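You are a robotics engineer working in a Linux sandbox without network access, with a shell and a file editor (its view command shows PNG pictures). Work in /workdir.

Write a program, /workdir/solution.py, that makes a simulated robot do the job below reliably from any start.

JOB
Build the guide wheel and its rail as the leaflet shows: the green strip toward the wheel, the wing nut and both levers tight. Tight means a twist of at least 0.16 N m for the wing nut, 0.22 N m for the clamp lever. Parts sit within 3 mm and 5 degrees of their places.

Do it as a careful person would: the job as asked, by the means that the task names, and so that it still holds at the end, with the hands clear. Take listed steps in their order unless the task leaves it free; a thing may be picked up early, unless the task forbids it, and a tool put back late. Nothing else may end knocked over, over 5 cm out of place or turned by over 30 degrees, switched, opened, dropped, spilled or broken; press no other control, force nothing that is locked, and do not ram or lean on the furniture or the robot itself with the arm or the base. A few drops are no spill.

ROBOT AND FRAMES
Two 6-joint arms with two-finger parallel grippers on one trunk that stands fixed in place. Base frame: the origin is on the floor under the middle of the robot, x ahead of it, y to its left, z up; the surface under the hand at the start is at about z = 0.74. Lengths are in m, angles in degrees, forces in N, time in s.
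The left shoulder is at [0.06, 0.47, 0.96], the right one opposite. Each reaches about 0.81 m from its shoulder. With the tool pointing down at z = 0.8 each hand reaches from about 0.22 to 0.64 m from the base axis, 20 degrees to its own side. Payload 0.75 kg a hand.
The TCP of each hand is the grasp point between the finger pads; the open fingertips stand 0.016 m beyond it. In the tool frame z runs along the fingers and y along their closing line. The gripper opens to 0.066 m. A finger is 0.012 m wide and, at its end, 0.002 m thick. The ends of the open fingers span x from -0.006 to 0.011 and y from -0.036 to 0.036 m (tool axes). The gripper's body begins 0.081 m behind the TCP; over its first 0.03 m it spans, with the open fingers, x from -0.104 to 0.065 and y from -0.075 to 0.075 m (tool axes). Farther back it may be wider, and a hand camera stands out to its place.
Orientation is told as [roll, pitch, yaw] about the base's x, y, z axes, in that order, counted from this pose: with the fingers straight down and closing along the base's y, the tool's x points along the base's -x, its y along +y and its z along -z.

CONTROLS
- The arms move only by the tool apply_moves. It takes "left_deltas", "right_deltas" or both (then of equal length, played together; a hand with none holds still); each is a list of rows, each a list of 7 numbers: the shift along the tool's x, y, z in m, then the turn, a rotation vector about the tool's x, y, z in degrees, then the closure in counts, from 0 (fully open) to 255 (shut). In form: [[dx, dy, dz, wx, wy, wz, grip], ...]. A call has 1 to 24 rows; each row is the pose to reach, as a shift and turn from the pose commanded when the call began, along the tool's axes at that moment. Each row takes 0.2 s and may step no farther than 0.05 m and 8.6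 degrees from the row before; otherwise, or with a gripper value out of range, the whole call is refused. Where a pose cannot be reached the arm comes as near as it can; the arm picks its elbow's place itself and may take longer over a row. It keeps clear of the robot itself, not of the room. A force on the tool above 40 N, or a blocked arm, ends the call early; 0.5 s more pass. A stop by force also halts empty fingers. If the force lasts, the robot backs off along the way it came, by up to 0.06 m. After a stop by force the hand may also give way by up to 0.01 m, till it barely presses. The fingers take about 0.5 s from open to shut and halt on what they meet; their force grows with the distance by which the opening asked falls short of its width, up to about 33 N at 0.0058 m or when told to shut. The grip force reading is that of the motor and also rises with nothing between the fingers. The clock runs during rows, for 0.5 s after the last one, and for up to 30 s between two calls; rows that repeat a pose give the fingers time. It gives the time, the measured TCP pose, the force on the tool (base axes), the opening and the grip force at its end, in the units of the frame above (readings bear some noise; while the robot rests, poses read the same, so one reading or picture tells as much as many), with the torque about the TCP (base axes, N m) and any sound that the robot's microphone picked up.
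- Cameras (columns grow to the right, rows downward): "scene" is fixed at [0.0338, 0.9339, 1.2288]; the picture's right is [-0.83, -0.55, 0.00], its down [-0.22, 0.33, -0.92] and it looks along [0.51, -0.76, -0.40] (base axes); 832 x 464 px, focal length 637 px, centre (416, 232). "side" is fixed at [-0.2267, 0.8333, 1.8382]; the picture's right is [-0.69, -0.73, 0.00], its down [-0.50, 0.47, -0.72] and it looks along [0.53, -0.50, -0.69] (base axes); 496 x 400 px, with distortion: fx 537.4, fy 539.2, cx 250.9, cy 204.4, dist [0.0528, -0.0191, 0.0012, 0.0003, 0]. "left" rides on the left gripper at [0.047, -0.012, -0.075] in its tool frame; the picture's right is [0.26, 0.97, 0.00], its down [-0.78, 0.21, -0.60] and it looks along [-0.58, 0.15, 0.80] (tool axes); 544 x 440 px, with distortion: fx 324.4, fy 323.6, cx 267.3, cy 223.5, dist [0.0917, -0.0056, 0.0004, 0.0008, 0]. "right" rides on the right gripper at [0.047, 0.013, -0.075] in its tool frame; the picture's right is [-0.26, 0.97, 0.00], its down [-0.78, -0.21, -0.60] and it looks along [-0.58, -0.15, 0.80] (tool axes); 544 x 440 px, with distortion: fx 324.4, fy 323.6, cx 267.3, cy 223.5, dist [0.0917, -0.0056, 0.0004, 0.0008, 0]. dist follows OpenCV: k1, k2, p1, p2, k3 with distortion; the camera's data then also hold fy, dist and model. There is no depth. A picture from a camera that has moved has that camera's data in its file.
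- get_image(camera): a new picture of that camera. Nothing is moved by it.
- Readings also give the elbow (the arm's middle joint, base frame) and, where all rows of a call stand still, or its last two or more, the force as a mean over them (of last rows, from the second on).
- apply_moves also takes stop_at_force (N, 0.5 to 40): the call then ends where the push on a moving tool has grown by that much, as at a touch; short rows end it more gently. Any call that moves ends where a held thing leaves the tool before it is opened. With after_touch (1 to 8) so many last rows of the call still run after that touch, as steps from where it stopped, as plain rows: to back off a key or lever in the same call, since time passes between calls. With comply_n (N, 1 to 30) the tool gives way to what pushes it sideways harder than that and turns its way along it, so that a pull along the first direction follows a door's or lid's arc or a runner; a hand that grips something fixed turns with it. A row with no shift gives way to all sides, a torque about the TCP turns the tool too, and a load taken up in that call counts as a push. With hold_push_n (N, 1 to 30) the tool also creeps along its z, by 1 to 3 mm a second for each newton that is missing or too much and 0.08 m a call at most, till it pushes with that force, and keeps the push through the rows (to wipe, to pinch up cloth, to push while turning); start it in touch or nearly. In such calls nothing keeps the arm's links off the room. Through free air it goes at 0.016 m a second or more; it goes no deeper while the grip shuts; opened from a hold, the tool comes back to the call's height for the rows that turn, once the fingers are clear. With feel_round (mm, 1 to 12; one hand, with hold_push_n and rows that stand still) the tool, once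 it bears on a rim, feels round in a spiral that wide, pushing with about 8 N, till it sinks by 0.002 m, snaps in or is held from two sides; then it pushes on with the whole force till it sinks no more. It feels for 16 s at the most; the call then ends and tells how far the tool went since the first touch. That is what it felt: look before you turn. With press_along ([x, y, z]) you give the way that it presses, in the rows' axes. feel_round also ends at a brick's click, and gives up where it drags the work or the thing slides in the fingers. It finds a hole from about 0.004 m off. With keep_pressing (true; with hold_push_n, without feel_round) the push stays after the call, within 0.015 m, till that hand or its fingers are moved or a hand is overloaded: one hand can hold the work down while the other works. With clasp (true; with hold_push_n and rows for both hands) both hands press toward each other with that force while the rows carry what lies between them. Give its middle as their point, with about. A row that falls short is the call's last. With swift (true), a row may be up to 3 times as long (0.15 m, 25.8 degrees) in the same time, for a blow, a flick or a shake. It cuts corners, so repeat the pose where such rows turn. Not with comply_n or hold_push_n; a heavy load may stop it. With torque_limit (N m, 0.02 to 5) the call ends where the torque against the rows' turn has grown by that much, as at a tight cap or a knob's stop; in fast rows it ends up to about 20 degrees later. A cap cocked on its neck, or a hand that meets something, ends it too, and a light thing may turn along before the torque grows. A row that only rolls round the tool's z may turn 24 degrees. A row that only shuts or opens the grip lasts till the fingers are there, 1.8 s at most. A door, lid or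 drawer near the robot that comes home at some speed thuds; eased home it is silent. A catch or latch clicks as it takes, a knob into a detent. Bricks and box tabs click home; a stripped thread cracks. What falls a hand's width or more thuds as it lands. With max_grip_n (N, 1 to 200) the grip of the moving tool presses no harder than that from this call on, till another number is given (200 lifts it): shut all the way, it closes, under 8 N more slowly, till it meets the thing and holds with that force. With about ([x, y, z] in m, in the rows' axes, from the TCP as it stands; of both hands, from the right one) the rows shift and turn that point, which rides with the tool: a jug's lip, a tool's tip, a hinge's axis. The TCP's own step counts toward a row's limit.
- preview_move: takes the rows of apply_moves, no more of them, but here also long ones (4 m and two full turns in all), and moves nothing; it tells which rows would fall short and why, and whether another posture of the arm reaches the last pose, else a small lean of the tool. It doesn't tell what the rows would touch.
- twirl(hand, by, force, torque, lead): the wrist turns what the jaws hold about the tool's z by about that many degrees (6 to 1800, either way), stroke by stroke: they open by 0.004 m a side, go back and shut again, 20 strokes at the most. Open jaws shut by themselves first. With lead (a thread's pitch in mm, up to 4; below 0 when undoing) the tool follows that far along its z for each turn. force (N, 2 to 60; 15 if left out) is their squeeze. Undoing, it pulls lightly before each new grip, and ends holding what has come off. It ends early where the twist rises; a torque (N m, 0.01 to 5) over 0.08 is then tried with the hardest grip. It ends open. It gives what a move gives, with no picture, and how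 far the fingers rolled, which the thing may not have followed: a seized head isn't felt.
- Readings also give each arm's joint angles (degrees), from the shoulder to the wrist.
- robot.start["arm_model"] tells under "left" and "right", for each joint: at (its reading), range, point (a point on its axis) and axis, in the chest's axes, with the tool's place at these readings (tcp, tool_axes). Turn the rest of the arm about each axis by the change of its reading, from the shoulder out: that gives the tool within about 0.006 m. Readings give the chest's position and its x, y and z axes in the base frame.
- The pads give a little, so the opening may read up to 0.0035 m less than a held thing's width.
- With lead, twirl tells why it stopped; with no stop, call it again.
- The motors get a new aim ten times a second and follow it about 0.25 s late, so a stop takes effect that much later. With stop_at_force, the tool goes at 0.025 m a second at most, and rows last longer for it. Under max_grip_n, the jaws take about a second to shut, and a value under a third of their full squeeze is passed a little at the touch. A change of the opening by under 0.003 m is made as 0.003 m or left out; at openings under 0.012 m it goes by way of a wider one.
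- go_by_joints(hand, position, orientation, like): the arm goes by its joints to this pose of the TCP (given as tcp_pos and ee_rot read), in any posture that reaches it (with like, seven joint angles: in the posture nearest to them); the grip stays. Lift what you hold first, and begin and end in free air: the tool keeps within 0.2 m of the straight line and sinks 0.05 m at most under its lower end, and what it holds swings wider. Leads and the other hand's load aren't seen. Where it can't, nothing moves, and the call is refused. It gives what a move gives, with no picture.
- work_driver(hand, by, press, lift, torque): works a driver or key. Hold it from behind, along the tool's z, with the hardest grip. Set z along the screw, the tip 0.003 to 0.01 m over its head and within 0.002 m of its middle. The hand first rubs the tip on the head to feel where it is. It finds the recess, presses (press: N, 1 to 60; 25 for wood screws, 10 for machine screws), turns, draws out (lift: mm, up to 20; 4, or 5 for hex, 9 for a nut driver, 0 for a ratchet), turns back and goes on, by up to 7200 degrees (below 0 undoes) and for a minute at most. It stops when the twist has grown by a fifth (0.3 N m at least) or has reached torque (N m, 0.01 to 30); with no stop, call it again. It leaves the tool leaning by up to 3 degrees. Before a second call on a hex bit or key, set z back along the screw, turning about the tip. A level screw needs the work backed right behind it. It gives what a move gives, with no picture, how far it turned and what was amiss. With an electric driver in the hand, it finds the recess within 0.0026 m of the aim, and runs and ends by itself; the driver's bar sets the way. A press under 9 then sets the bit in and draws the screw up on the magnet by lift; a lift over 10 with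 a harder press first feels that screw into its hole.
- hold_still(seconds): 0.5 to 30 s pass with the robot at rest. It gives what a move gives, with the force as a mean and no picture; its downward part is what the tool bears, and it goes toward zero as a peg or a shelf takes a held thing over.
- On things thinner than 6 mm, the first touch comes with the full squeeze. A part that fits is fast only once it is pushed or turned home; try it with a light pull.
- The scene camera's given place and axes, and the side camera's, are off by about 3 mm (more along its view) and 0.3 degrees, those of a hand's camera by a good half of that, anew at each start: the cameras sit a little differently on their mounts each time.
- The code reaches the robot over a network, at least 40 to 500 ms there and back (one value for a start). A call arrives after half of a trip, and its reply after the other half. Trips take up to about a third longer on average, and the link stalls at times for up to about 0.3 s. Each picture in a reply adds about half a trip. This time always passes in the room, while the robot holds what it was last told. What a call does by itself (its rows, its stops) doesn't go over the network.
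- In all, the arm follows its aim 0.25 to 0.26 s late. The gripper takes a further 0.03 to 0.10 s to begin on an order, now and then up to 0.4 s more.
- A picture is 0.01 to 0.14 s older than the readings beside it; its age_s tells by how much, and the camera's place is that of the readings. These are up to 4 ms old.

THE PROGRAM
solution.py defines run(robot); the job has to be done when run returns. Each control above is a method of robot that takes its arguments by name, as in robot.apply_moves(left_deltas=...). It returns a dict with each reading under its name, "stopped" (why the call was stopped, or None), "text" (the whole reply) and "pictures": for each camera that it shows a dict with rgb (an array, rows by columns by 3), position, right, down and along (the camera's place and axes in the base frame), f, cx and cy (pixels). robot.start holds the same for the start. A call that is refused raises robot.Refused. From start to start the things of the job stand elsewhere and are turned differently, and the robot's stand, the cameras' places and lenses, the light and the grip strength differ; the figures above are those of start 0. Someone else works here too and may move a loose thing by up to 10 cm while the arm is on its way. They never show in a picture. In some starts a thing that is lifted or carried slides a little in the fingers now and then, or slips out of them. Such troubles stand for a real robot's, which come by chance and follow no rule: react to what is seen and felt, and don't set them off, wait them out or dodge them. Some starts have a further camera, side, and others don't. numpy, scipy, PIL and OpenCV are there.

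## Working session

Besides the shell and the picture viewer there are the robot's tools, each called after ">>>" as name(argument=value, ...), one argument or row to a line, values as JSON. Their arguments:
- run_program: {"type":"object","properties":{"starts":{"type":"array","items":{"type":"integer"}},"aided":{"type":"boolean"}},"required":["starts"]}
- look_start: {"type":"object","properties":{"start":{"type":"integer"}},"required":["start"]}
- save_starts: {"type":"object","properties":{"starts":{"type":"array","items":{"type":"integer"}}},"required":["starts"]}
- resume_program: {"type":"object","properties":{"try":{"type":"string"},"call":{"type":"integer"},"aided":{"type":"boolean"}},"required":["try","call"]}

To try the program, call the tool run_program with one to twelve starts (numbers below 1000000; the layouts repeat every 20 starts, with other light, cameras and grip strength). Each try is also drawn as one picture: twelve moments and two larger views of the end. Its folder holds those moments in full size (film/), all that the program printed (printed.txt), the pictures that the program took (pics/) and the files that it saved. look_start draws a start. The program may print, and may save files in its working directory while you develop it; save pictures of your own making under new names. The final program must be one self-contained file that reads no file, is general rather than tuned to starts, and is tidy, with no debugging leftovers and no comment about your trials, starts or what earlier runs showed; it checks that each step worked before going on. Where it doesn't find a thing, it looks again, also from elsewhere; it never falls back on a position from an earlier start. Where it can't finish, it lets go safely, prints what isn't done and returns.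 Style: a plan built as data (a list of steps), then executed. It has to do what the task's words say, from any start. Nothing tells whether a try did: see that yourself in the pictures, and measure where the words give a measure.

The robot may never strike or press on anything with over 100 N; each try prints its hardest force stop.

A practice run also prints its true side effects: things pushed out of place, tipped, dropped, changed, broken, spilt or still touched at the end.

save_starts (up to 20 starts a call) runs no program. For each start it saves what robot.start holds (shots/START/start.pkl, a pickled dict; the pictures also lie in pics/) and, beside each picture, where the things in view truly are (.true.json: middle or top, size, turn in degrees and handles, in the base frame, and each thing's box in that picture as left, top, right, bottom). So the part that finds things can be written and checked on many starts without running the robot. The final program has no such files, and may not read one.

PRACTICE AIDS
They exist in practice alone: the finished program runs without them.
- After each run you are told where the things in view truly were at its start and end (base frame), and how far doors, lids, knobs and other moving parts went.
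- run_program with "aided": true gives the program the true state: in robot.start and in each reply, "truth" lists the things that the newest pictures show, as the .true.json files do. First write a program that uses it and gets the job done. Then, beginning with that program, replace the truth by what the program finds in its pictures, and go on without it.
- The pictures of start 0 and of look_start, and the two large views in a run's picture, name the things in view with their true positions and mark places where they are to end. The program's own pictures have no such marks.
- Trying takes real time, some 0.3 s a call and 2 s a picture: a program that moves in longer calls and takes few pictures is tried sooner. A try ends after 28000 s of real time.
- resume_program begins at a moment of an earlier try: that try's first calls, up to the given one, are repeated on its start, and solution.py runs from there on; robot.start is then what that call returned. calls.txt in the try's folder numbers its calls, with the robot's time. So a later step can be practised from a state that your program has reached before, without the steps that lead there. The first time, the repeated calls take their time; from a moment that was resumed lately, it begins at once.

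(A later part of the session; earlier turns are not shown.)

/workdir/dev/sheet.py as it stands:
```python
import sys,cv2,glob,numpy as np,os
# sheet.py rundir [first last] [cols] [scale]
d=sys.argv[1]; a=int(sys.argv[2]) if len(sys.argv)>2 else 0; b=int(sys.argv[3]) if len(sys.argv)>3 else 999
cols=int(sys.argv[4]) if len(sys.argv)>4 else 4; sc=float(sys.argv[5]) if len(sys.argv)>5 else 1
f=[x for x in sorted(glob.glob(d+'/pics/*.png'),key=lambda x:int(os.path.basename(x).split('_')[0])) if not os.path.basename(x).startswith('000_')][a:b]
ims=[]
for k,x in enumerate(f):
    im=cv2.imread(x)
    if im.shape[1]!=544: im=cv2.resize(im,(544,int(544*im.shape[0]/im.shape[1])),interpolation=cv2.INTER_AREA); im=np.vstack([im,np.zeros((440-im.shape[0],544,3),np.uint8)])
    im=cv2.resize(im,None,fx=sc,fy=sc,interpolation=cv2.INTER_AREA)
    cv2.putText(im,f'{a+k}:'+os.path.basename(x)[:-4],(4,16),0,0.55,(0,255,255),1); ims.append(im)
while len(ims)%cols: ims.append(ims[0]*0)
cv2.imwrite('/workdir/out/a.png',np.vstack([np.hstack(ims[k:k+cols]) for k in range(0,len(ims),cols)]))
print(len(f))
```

>>> run_program(
  starts=[0],
)

```text
start 0: the program ran to its end; ended at 105 s after 66 calls; force stops 0; side effects: none; picture: runs/004_start0/film.png
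truly, at the start (base frame, m): bronze bush middle [0.598, -0.293, 0.747], turned 45.0 degrees; wheel disc middle [0.427, 0.284, 0.765], turned -8.0 degrees; wheel tyre middle [0.697, 0.314, 0.758], turned 126.0 degrees; wheel hub middle [0.612, 0.506, 0.759], turned -145.0 degrees; ball bearing middle [0.457, -0.197, 0.748], turned 131.0 degrees; black spacer middle [0.392, 0.447, 0.746], turned 92.0 degrees; guide rail middle [0.414, -0.01, 0.748], turned -72.0 degrees; post sleeve middle [0.727, -0.249, 0.761], turned 106.0 degrees; post sleeve middle [0.608, -0.159, 0.761], turned -164.0 degrees; wing nut middle [0.474, 0.481, 0.752], turned 76.0 degrees; clamp lever middle [0.533, -0.444, 0.752], turned 165.0 degrees; clamp lever middle [0.693, -0.415, 0.752], turned -139.0 degrees
truly, at the end (base frame, m): bronze bush middle [0.598, -0.293, 0.747], turned 45.0 degrees; wheel disc middle [0.427, 0.284, 0.765], turned -8.0 degrees; wheel tyre middle [0.697, 0.314, 0.758], turned 126.0 degrees; wheel hub middle [0.612, 0.506, 0.759], turned -145.0 degrees; ball bearing middle [0.457, -0.197, 0.748], turned 131.0 degrees; black spacer middle [0.392, 0.447, 0.746], turned 92.0 degrees; guide rail middle [0.414, -0.01, 0.748], turned -72.0 degrees; post sleeve middle [0.727, -0.249, 0.761], turned 106.0 degrees; post sleeve middle [0.608, -0.159, 0.761], turned -164.0 degrees; wing nut middle [0.474, 0.481, 0.752], turned 76.0 degrees; clamp lever middle [0.533, -0.444, 0.752], turned 165.0 degrees; clamp lever middle [0.693, -0.415, 0.752], turned -139.0 degrees; leaflet middle [0.916, -0.014, 0.873], turned -90.0 degrees
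ght t 63.7 cmd [ 0.48 -0.04  0.95] err mm [ -1.9  -4.5 -10.7] rot [-1.2  1.1 -0.2] F [-9.6, -8.8, -0.7] T [-0.14, 0.2, -0.02] q [45.6, 35.1, 0.0, 64.1, -0.5, 57.4, 0.9] w 0.066 0.1 None []
 left t 66.0 cmd [0.3158 0.0291 1.0444] err mm [-0.6  4.5 -9.4] rot [1.4 0.7 0.6] F [-3.6, 9.0, 0.3] T [0.25, 0.11, 0.25] q [66.7, 2.4, 0.0, 107.8, -45.6, 25.7, 55.9] w 0.066 0.0 None []
 left t 74.1 cmd [0.3793 0.2884 0.8905] err mm [-2.3  0.6  0.2] rot [ 0.2  0.4 -0. ] F [0.2, -0.8, 4.0] T [0.22, 0.23, -0.03] q [29.7, 9.8, 0.0, 111.3, 0.1, 59.4, 2.7] w 0.066 0.1 None []
 left t 76.7 cmd [0.379  0.2965 0.8304] err mm [-3.2  0.3 -4. ] rot [ 0.6  1.2 -0.3] F [5.2, -3.3, -0.6] T [0.23, 0.27, -0.07] q [29.2, 7.8, 0.0, 135.3, -3.6, 13.3, 5.3] w 0.066 0.0 None []
 left t 79.5 cmd [0.3776 0.4402 0.8084] err mm [-5.  -1.8 -3.2] rot [ 0.   0.4 -0.1] F [-7.7, 1.2, 1.5] T [-0.08, -0.37, 0.08] q [5.8, 13.3, 0.0, 127.8, 0.0, 39.4, 1.7] w 0.066 0.0 None []
 left t 81.9 cmd [0.4603 0.4729 0.8134] err mm [-3.9 -2.4 -6.7] rot [ 0.1  0.6 -0.2] F [-10.0, -0.3, 1.9] T [0.1, -0.35, -0.02] q [0.0, 24.2, 0.0, 108.3, -0.1, 48.2, 1.4] w 0.066 0.1 None []
 left t 84.5 cmd [0.4322 0.482  0.8092] err mm [-1.9 -1.2 -9.8] rot [-0.5  1.8 -0.1] F [10.2, 0.9, -5.6] T [-0.19, 0.27, -0.19] q [-6.4, 14.7, 0.0, 132.5, 39.0, 14.0, -56.8] w 0.066 0.0 None []
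 left t 88.7 cmd [0.4785 0.4611 0.8223] err mm [-4.2 -0.4 -3.8] rot [ 0.2  0.6 -0.4] F [-10.9, 0.0, 0.8] T [0.04, -0.39, -0.06] q [1.4, 25.4, 0.0, 103.3, -0.2, 51.9, 77.1] w 0.066 0.0 None []
 left t 92.5 cmd [0.5858 0.4923 0.845 ] err mm [-4.9 -1.6 -8.6] rot [-0.1  1.1  0.2] F [-15.3, -0.6, 0.4] T [0.07, -0.32, 0.0] q [-2.3, 41.9, 0.0, 69.1, 0.0, 70.1, 1.6] w 0.066 0.1 None []
 left t 95.1 cmd [0.552  0.4901 0.8215] err mm [ -6.3   2.3 -16.5] rot [0.  2.2 0.1] F [12.6, 1.3, -6.7] T [-0.03, 0.37, 0.05] q [-2.3, 26.8, 0.0, 110.2, -3.4, 15.3, 4.5] w 0.066 0.0 None []
 left t 98.3 cmd [0.6436 0.3118 0.8552] err mm [ -4.    0.3 -10.9] rot [ 0.4  1.2 -0.1] F [-21.0, 6.0, -0.9] T [0.0, -0.37, 0.0] q [15.4, 52.8, 0.0, 47.1, -0.4, 71.4, 1.5] w 0.066 0.1 None []
 left t 100.9 cmd [0.6309 0.3178 0.816 ] err mm [ -6.2   0.7 -22.4] rot [ 0.7  2.4 -0.2] F [14.7, -4.0, -6.6] T [0.04, 0.38, 0.09] q [15.3, 41.0, 0.0, 87.2, -2.4, 19.4, 3.3] w 0.066 0.2 None []
 left t 104.0 cmd [0.5529 0.1649 0.9276] err mm [-4.3  1.6 -7.9] rot [ 0.5  0.9 -0.1] F [-14.3, 8.7, -2.1] T [-0.1, -0.3, 0.02] q [32.1, 37.7, 0.0, 61.3, -0.7, 67.0, 2.5] w 0.066 0.0 None []
far 0.6157936323197717
```

```bash
cd /workdir; head -24 runs/004_start0/printed.txt | cut -c1-200; python3 dev/sheet.py runs/004_start0 0 16 4 0.85; cp out/a.png out/b.png;  python3 dev/sheet.py runs/004_start0 16 32 4 0.85
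```

```text
far 0.6399384174632563
 right t 6.0 cmd [ 0.4777 -0.0502  0.9246] err mm [-2.2 -4.4 -9.4] rot [-0.9  1.1  0.1] F [-14.4, -14.1, -2.6] T [0.12, 0.06, 0.03] q [45.1, 46.2, 0.0, 46.0, -0.4, 79.2, 3.0] w 0.066 0.0 None []
 right t 8.0 cmd [ 0.4592 -0.033   0.9273] err mm [ -3.1  -0.4 -24.3] rot [-1.8  1.8 -0.1] F [15.0, 18.0, 0.4] T [-0.14, 0.26, -0.01] q [48.0, 43.2, 0.0, 54.4, -0.6, 70.0, 2.9] w 0.066 0.0 None []
 right t 10.4 cmd [ 0.5087 -0.0047  0.8948] err mm [-1.9 -2.  -8.2] rot [-0.6  0.6  0.1] F [2.1, 2.2, 4.1] T [-0.11, 0.26, -0.02] q [46.2, 45.1, 0.0, 58.1, -0.6, 47.8, 1.1] w 0.066 0.1 None []
 right t 13.2 cmd [ 0.5527 -0.1252  0.9273] err mm [ -3.2  -3.7 -25.7] rot [-1.6  2.1  0. ] F [-0.7, -0.9, -5.7] T [0.12, -0.26, -0.01] q [35.1, 45.4, 0.0, 50.5, -0.7, 71.7, 2.4] w 0.066 0.1 None []
 right t 15.8 cmd [ 0.6129 -0.1066  0.8468] err mm [-4.1 -0.6 -7.1] rot [-0.4  0.8  0.2] F [3.4, 2.8, 4.0] T [-0.25, 0.2, 0.04] q [33.5, 49.0, 0.0, 61.9, -0.6, 35.0, 1.0] w 0.066 0.0 None []
 right t 18.4 cmd [ 0.5493 -0.1739  0.8601] err mm [ -6.    1.4 -23.1] rot [-1.2  1.9  0. ] F [15.7, 11.0, -3.4] T [-0.04, -0.11, -0.04] q [31.8, 42.0, 0.0, 69.9, -0.7, 55.4, 2.5] w 0.066 0.1 None []
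 right t 20.5 cmd [ 0.5879 -0.1626  0.8155] err mm [ -5.5   0.2 -10.9] rot [-0.6  1.   0. ] F [-16.0, -9.3, 1.6] T [0.05, -0.29, -0.01] q [30.6, 52.5, 0.0, 56.2, -0.3, 57.5, 1.1] w 0.066 0.1 None []
 right t 23.3 cmd [ 0.5784 -0.2907  0.8068] err mm [ -4.6  -3.4 -22.6] rot [-0.7  2.  -0.1] F [15.0, 4.9, -5.7] T [0.18, -0.26, 0.0] q [19.0, 48.3, 0.0, 67.8, -0.2, 61.1, 0.9] w 0.066 0.2 None []
 right t 26.4 cmd [ 0.4409 -0.1979  0.8082] err mm [ -5.7  -2.4 -15.4] rot [-1.1  1.6  0.1] F [9.9, 6.1, -4.3] T [-0.04, 0.18, 0.0] q [35.7, 36.1, 0.0, 89.6, 0.1, 56.2, 1.0] w 0.066 0.0 None []
 right t 30.1 cmd [ 0.5054 -0.4325  0.8448] err mm [ -6.7  -2.1 -15.5] rot [-0.1  1.9 -0. ] F [-3.1, 0.0, -4.8] T [-0.04, -0.29, -0.01] q [4.6, 28.8, 0.0, 94.7, 0.0, 58.5, 1.4] w 0.066 0.1 None []
 right t 33.7 cmd [ 0.5116 -0.4648  0.8448] err mm [-6.6  1.  -9.8] rot [-0.1  1.6 -0.1] F [-1.4, -1.1, -0.2] T [0.12, 0.28, -0.04] q [0.8, 28.8, 0.0, 93.3, -0.2, 59.5, -69.0] w 0.066 0.1 None []
 right t 39.1 cmd [ 0.536  -0.4143  0.8448] err mm [-4.2 -2.4 -6.9] rot [-0.1  1.  -0.1] F [-10.4, -1.5, 0.0] T [0.03, -0.12, 0.03] q [6.4, 33.1, 0.0, 84.9, 0.1, 63.0, 76.3] w 0.066 0.1 None []
 right t 42.9 cmd [ 0.6526 -0.4055  0.839 ] err mm [ -6.3   1.2 -10.3] rot [-0.   1.3 -0.2] F [-18.8, -1.8, 1.3] T [-0.08, -0.21, 0.05] q [6.5, 50.7, 0.0, 54.3, -0.2, 66.3, 1.8] w 0.066 0.0 None []
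 right t 47.3 cmd [ 0.4213 -0.1283  0.8448] err mm [ -2.6  -5.  -11.8] rot [-1.3  1.1  0.2] F [-4.8, -5.4, -3.5] T [0.12, -0.26, 0.07] q [43.3, 37.0, 0.0, 78.9, -0.1, 65.9, 1.2] w 0.066 0.0 None []
 right t 53.2 cmd [ 0.5  -0.03  0.97] err mm [ -1.3  -4.  -11.7] rot [-1.2  1.3 -0.4] F [-12.9, -12.7, -2.5] T [-0.26, 0.15, -0.01] q [44.8, 40.3, 0.0, 51.3, -0.1, 65.1, -167.7] w 0.066 0.1 None []
 right t 55.7 cmd [ 0.5369 -0.0038  0.9071] err mm [ -4.8  -1.6 -12.7] rot [-1.2  1.3  0.1] F [-13.9, -13.5, 0.6] T [-0.27, 0.12, -0.01] q [44.4, 48.9, 0.0, 49.8, 0.8, 51.1, -169.3] w 0.066 0.1 None [
 right t 58.3 cmd [ 0.5539 -0.1062  0.9444] err mm [ -2.6   0.8 -21.7] rot [-1.7  1.7 -0.9] F [13.7, 10.7, -0.8] T [-0.27, 0.19, 0.02] q [35.8, 31.7, 0.0, 78.3, 4.4, 32.5, -175.1] w 0.066 0.0 None []
 right t 63.7 cmd [ 0.48 -0.04  0.95] err mm [ -1.9  -4.5 -10.7] rot [-1.2  1.1 -0.2] F [-9.6, -8.8, -0.7] T [-0.14, 0.2, -0.02] q [45.6, 35.1, 0.0, 64.1, -0.5, 57.4, 0.9] w 0.066 0.1 None []
 left t 66.0 cmd [0.3158 0.0291 1.0444] err mm [-0.6  4.5 -9.4] rot [1.4 0.7 0.6] F [-3.6, 9.0, 0.3] T [0.25, 0.11, 0.25] q [66.7, 2.4, 0.0, 107.8, -45.6, 25.7, 55.9] w 0.066 0.0 None []
 left t 74.1 cmd [0.3793 0.2884 0.8905] err mm [-2.3  0.6  0.2] rot [ 0.2  0.4 -0. ] F [0.2, -0.8, 4.0] T [0.22, 0.23, -0.03] q [29.7, 9.8, 0.0, 111.3, 0.1, 59.4, 2.7] w 0.066 0.1 None []
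 left t 76.7 cmd [0.379  0.2965 0.8304] err mm [-3.2  0.3 -4. ] rot [ 0.6  1.2 -0.3] F [5.2, -3.3, -0.6] T [0.23, 0.27, -0.07] q [29.2, 7.8, 0.0, 135.3, -3.6, 13.3, 5.3] w 0.066 0.0 None []
 left t 79.5 cmd [0.3776 0.4402 0.8084] err mm [-5.  -1.8 -3.2] rot [ 0.   0.4 -0.1] F [-7.7, 1.2, 1.5] T [-0.08, -0.37, 0.08] q [5.8, 13.3, 0.0, 127.8, 0.0, 39.4, 1.7] w 0.066 0.0 None []
 left t 81.9 cmd [0.4603 0.4729 0.8134] err mm [-3.9 -2.4 -6.7] rot [ 0.1  0.6 -0.2] F [-10.0, -0.3, 1.9] T [0.1, -0.35, -0.02] q [0.0, 24.2, 0.0, 108.3, -0.1, 48.2, 1.4] w 0.066 0.1 None []
16
14
```

View /workdir/out/b.png

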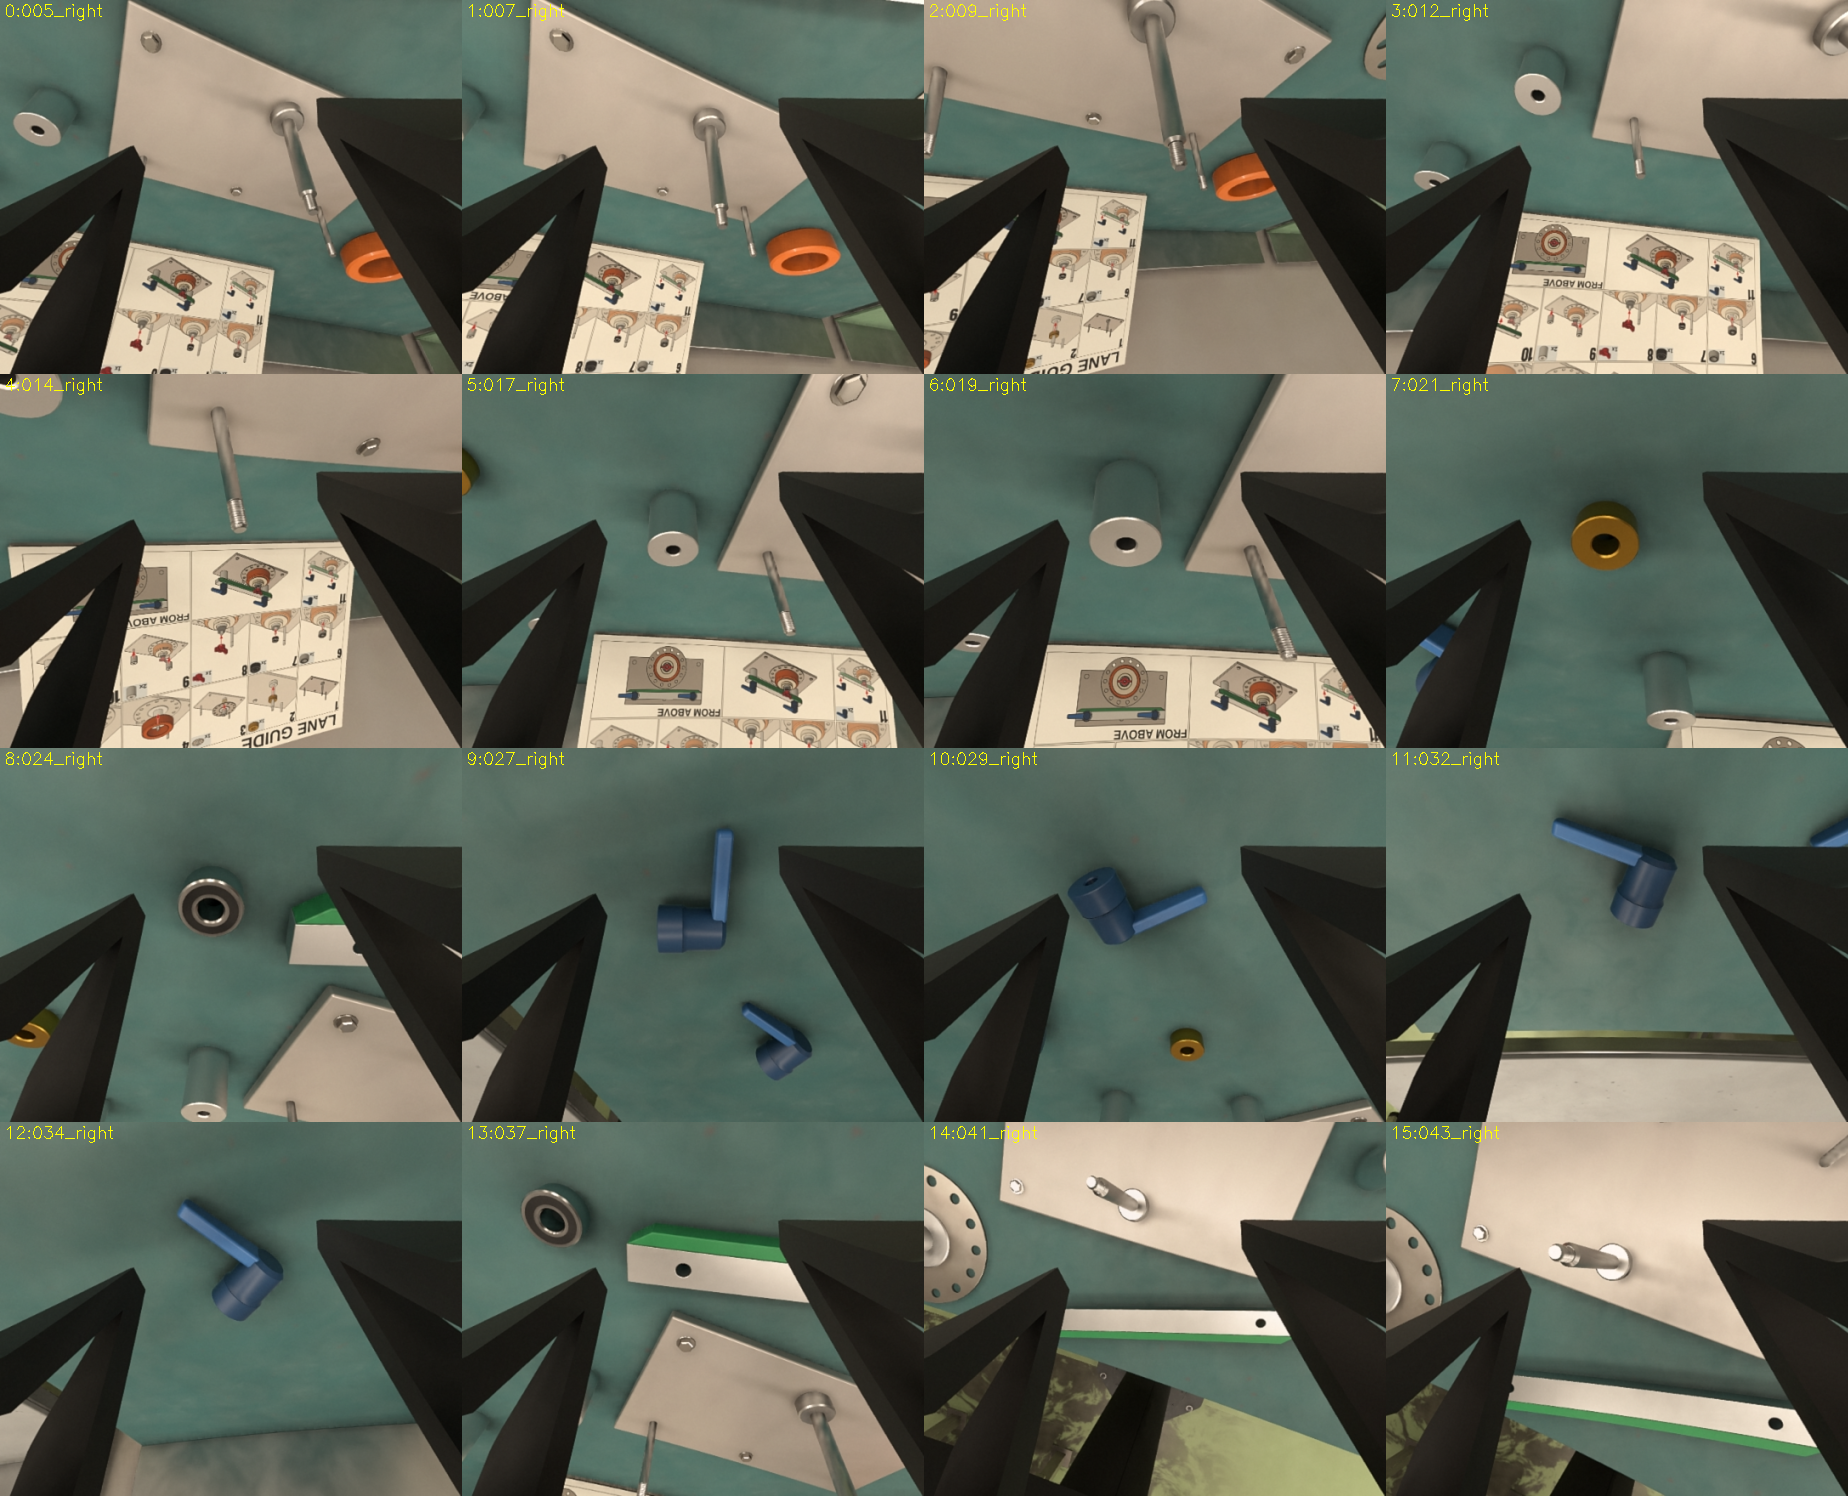

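View /workdir/out/a.png

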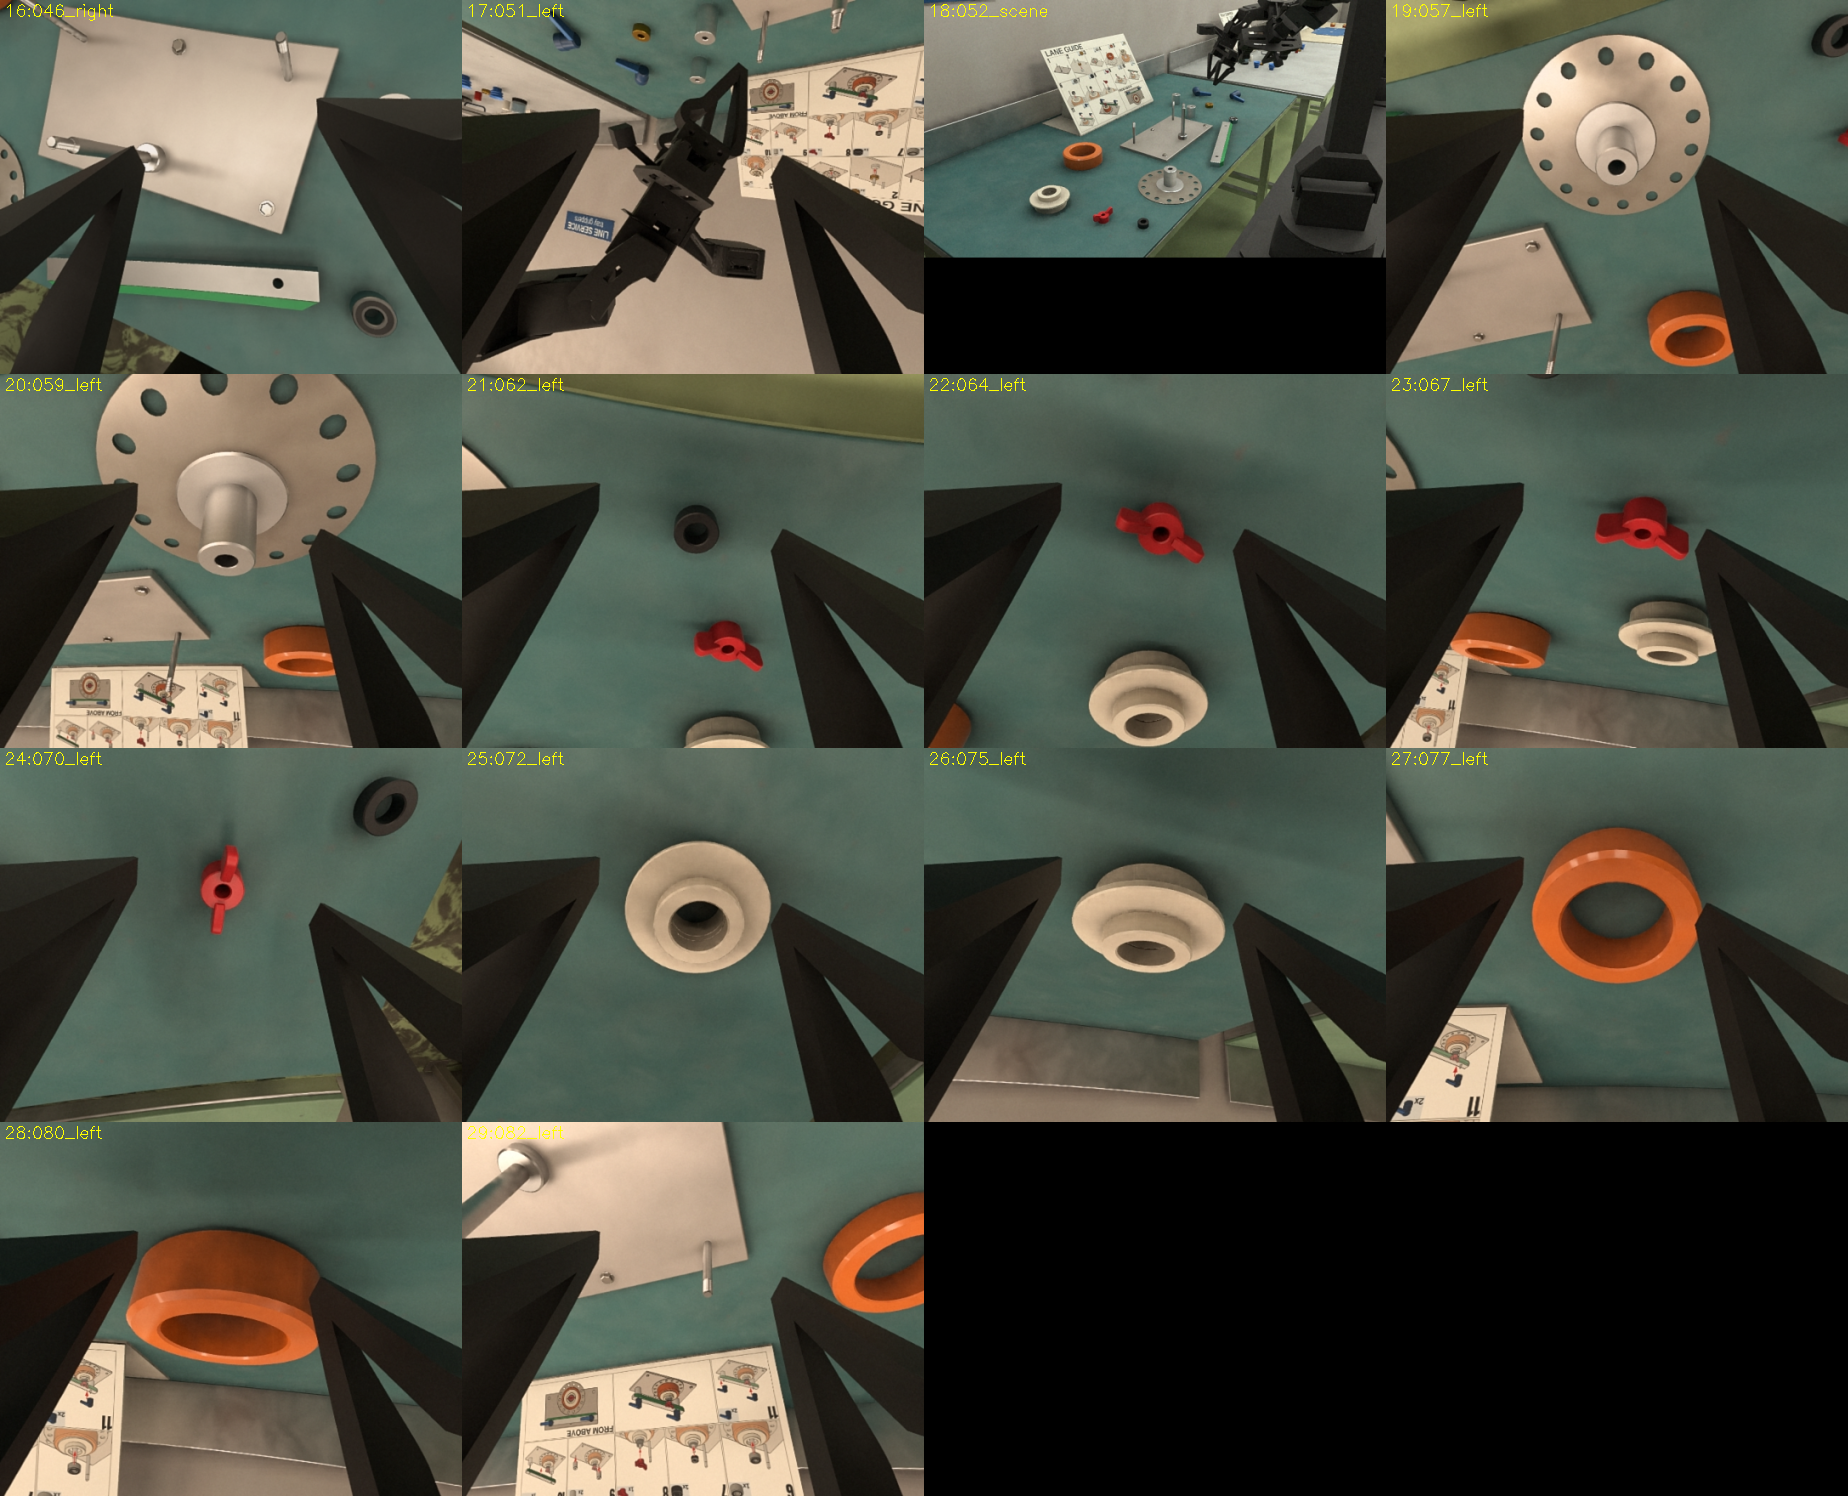

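```bash
cd /workdir; python3 -c "
import cv2,glob,numpy as np
def c(f,x0,y0,w,s,g=1.0):
    im=cv2.imread('runs/004_start0/pics/'+f)[y0:y0+w,x0:x0+w]
    im=(255*(im/255.)**g).astype(np.uint8)
    return cv2.resize(im[::-1,::-1],(600,600),interpolation=cv2.INTER_LANCZOS4)
a=[c('051_left.png',90,60,290,4,0.5),c('009_right.png',190,0,210,3),c('014_right.png',180,25,170,3),c('027_right.png',200,85,170,3),c('067_left.png',235,115,130,3),c('029_right.png',160,100,180,3)]
cv2.imwrite('out/a.png',np.vstack([np.hstack(a[:3]),np.hstack(a[3:])]))
"
```

```text
(no output)
```

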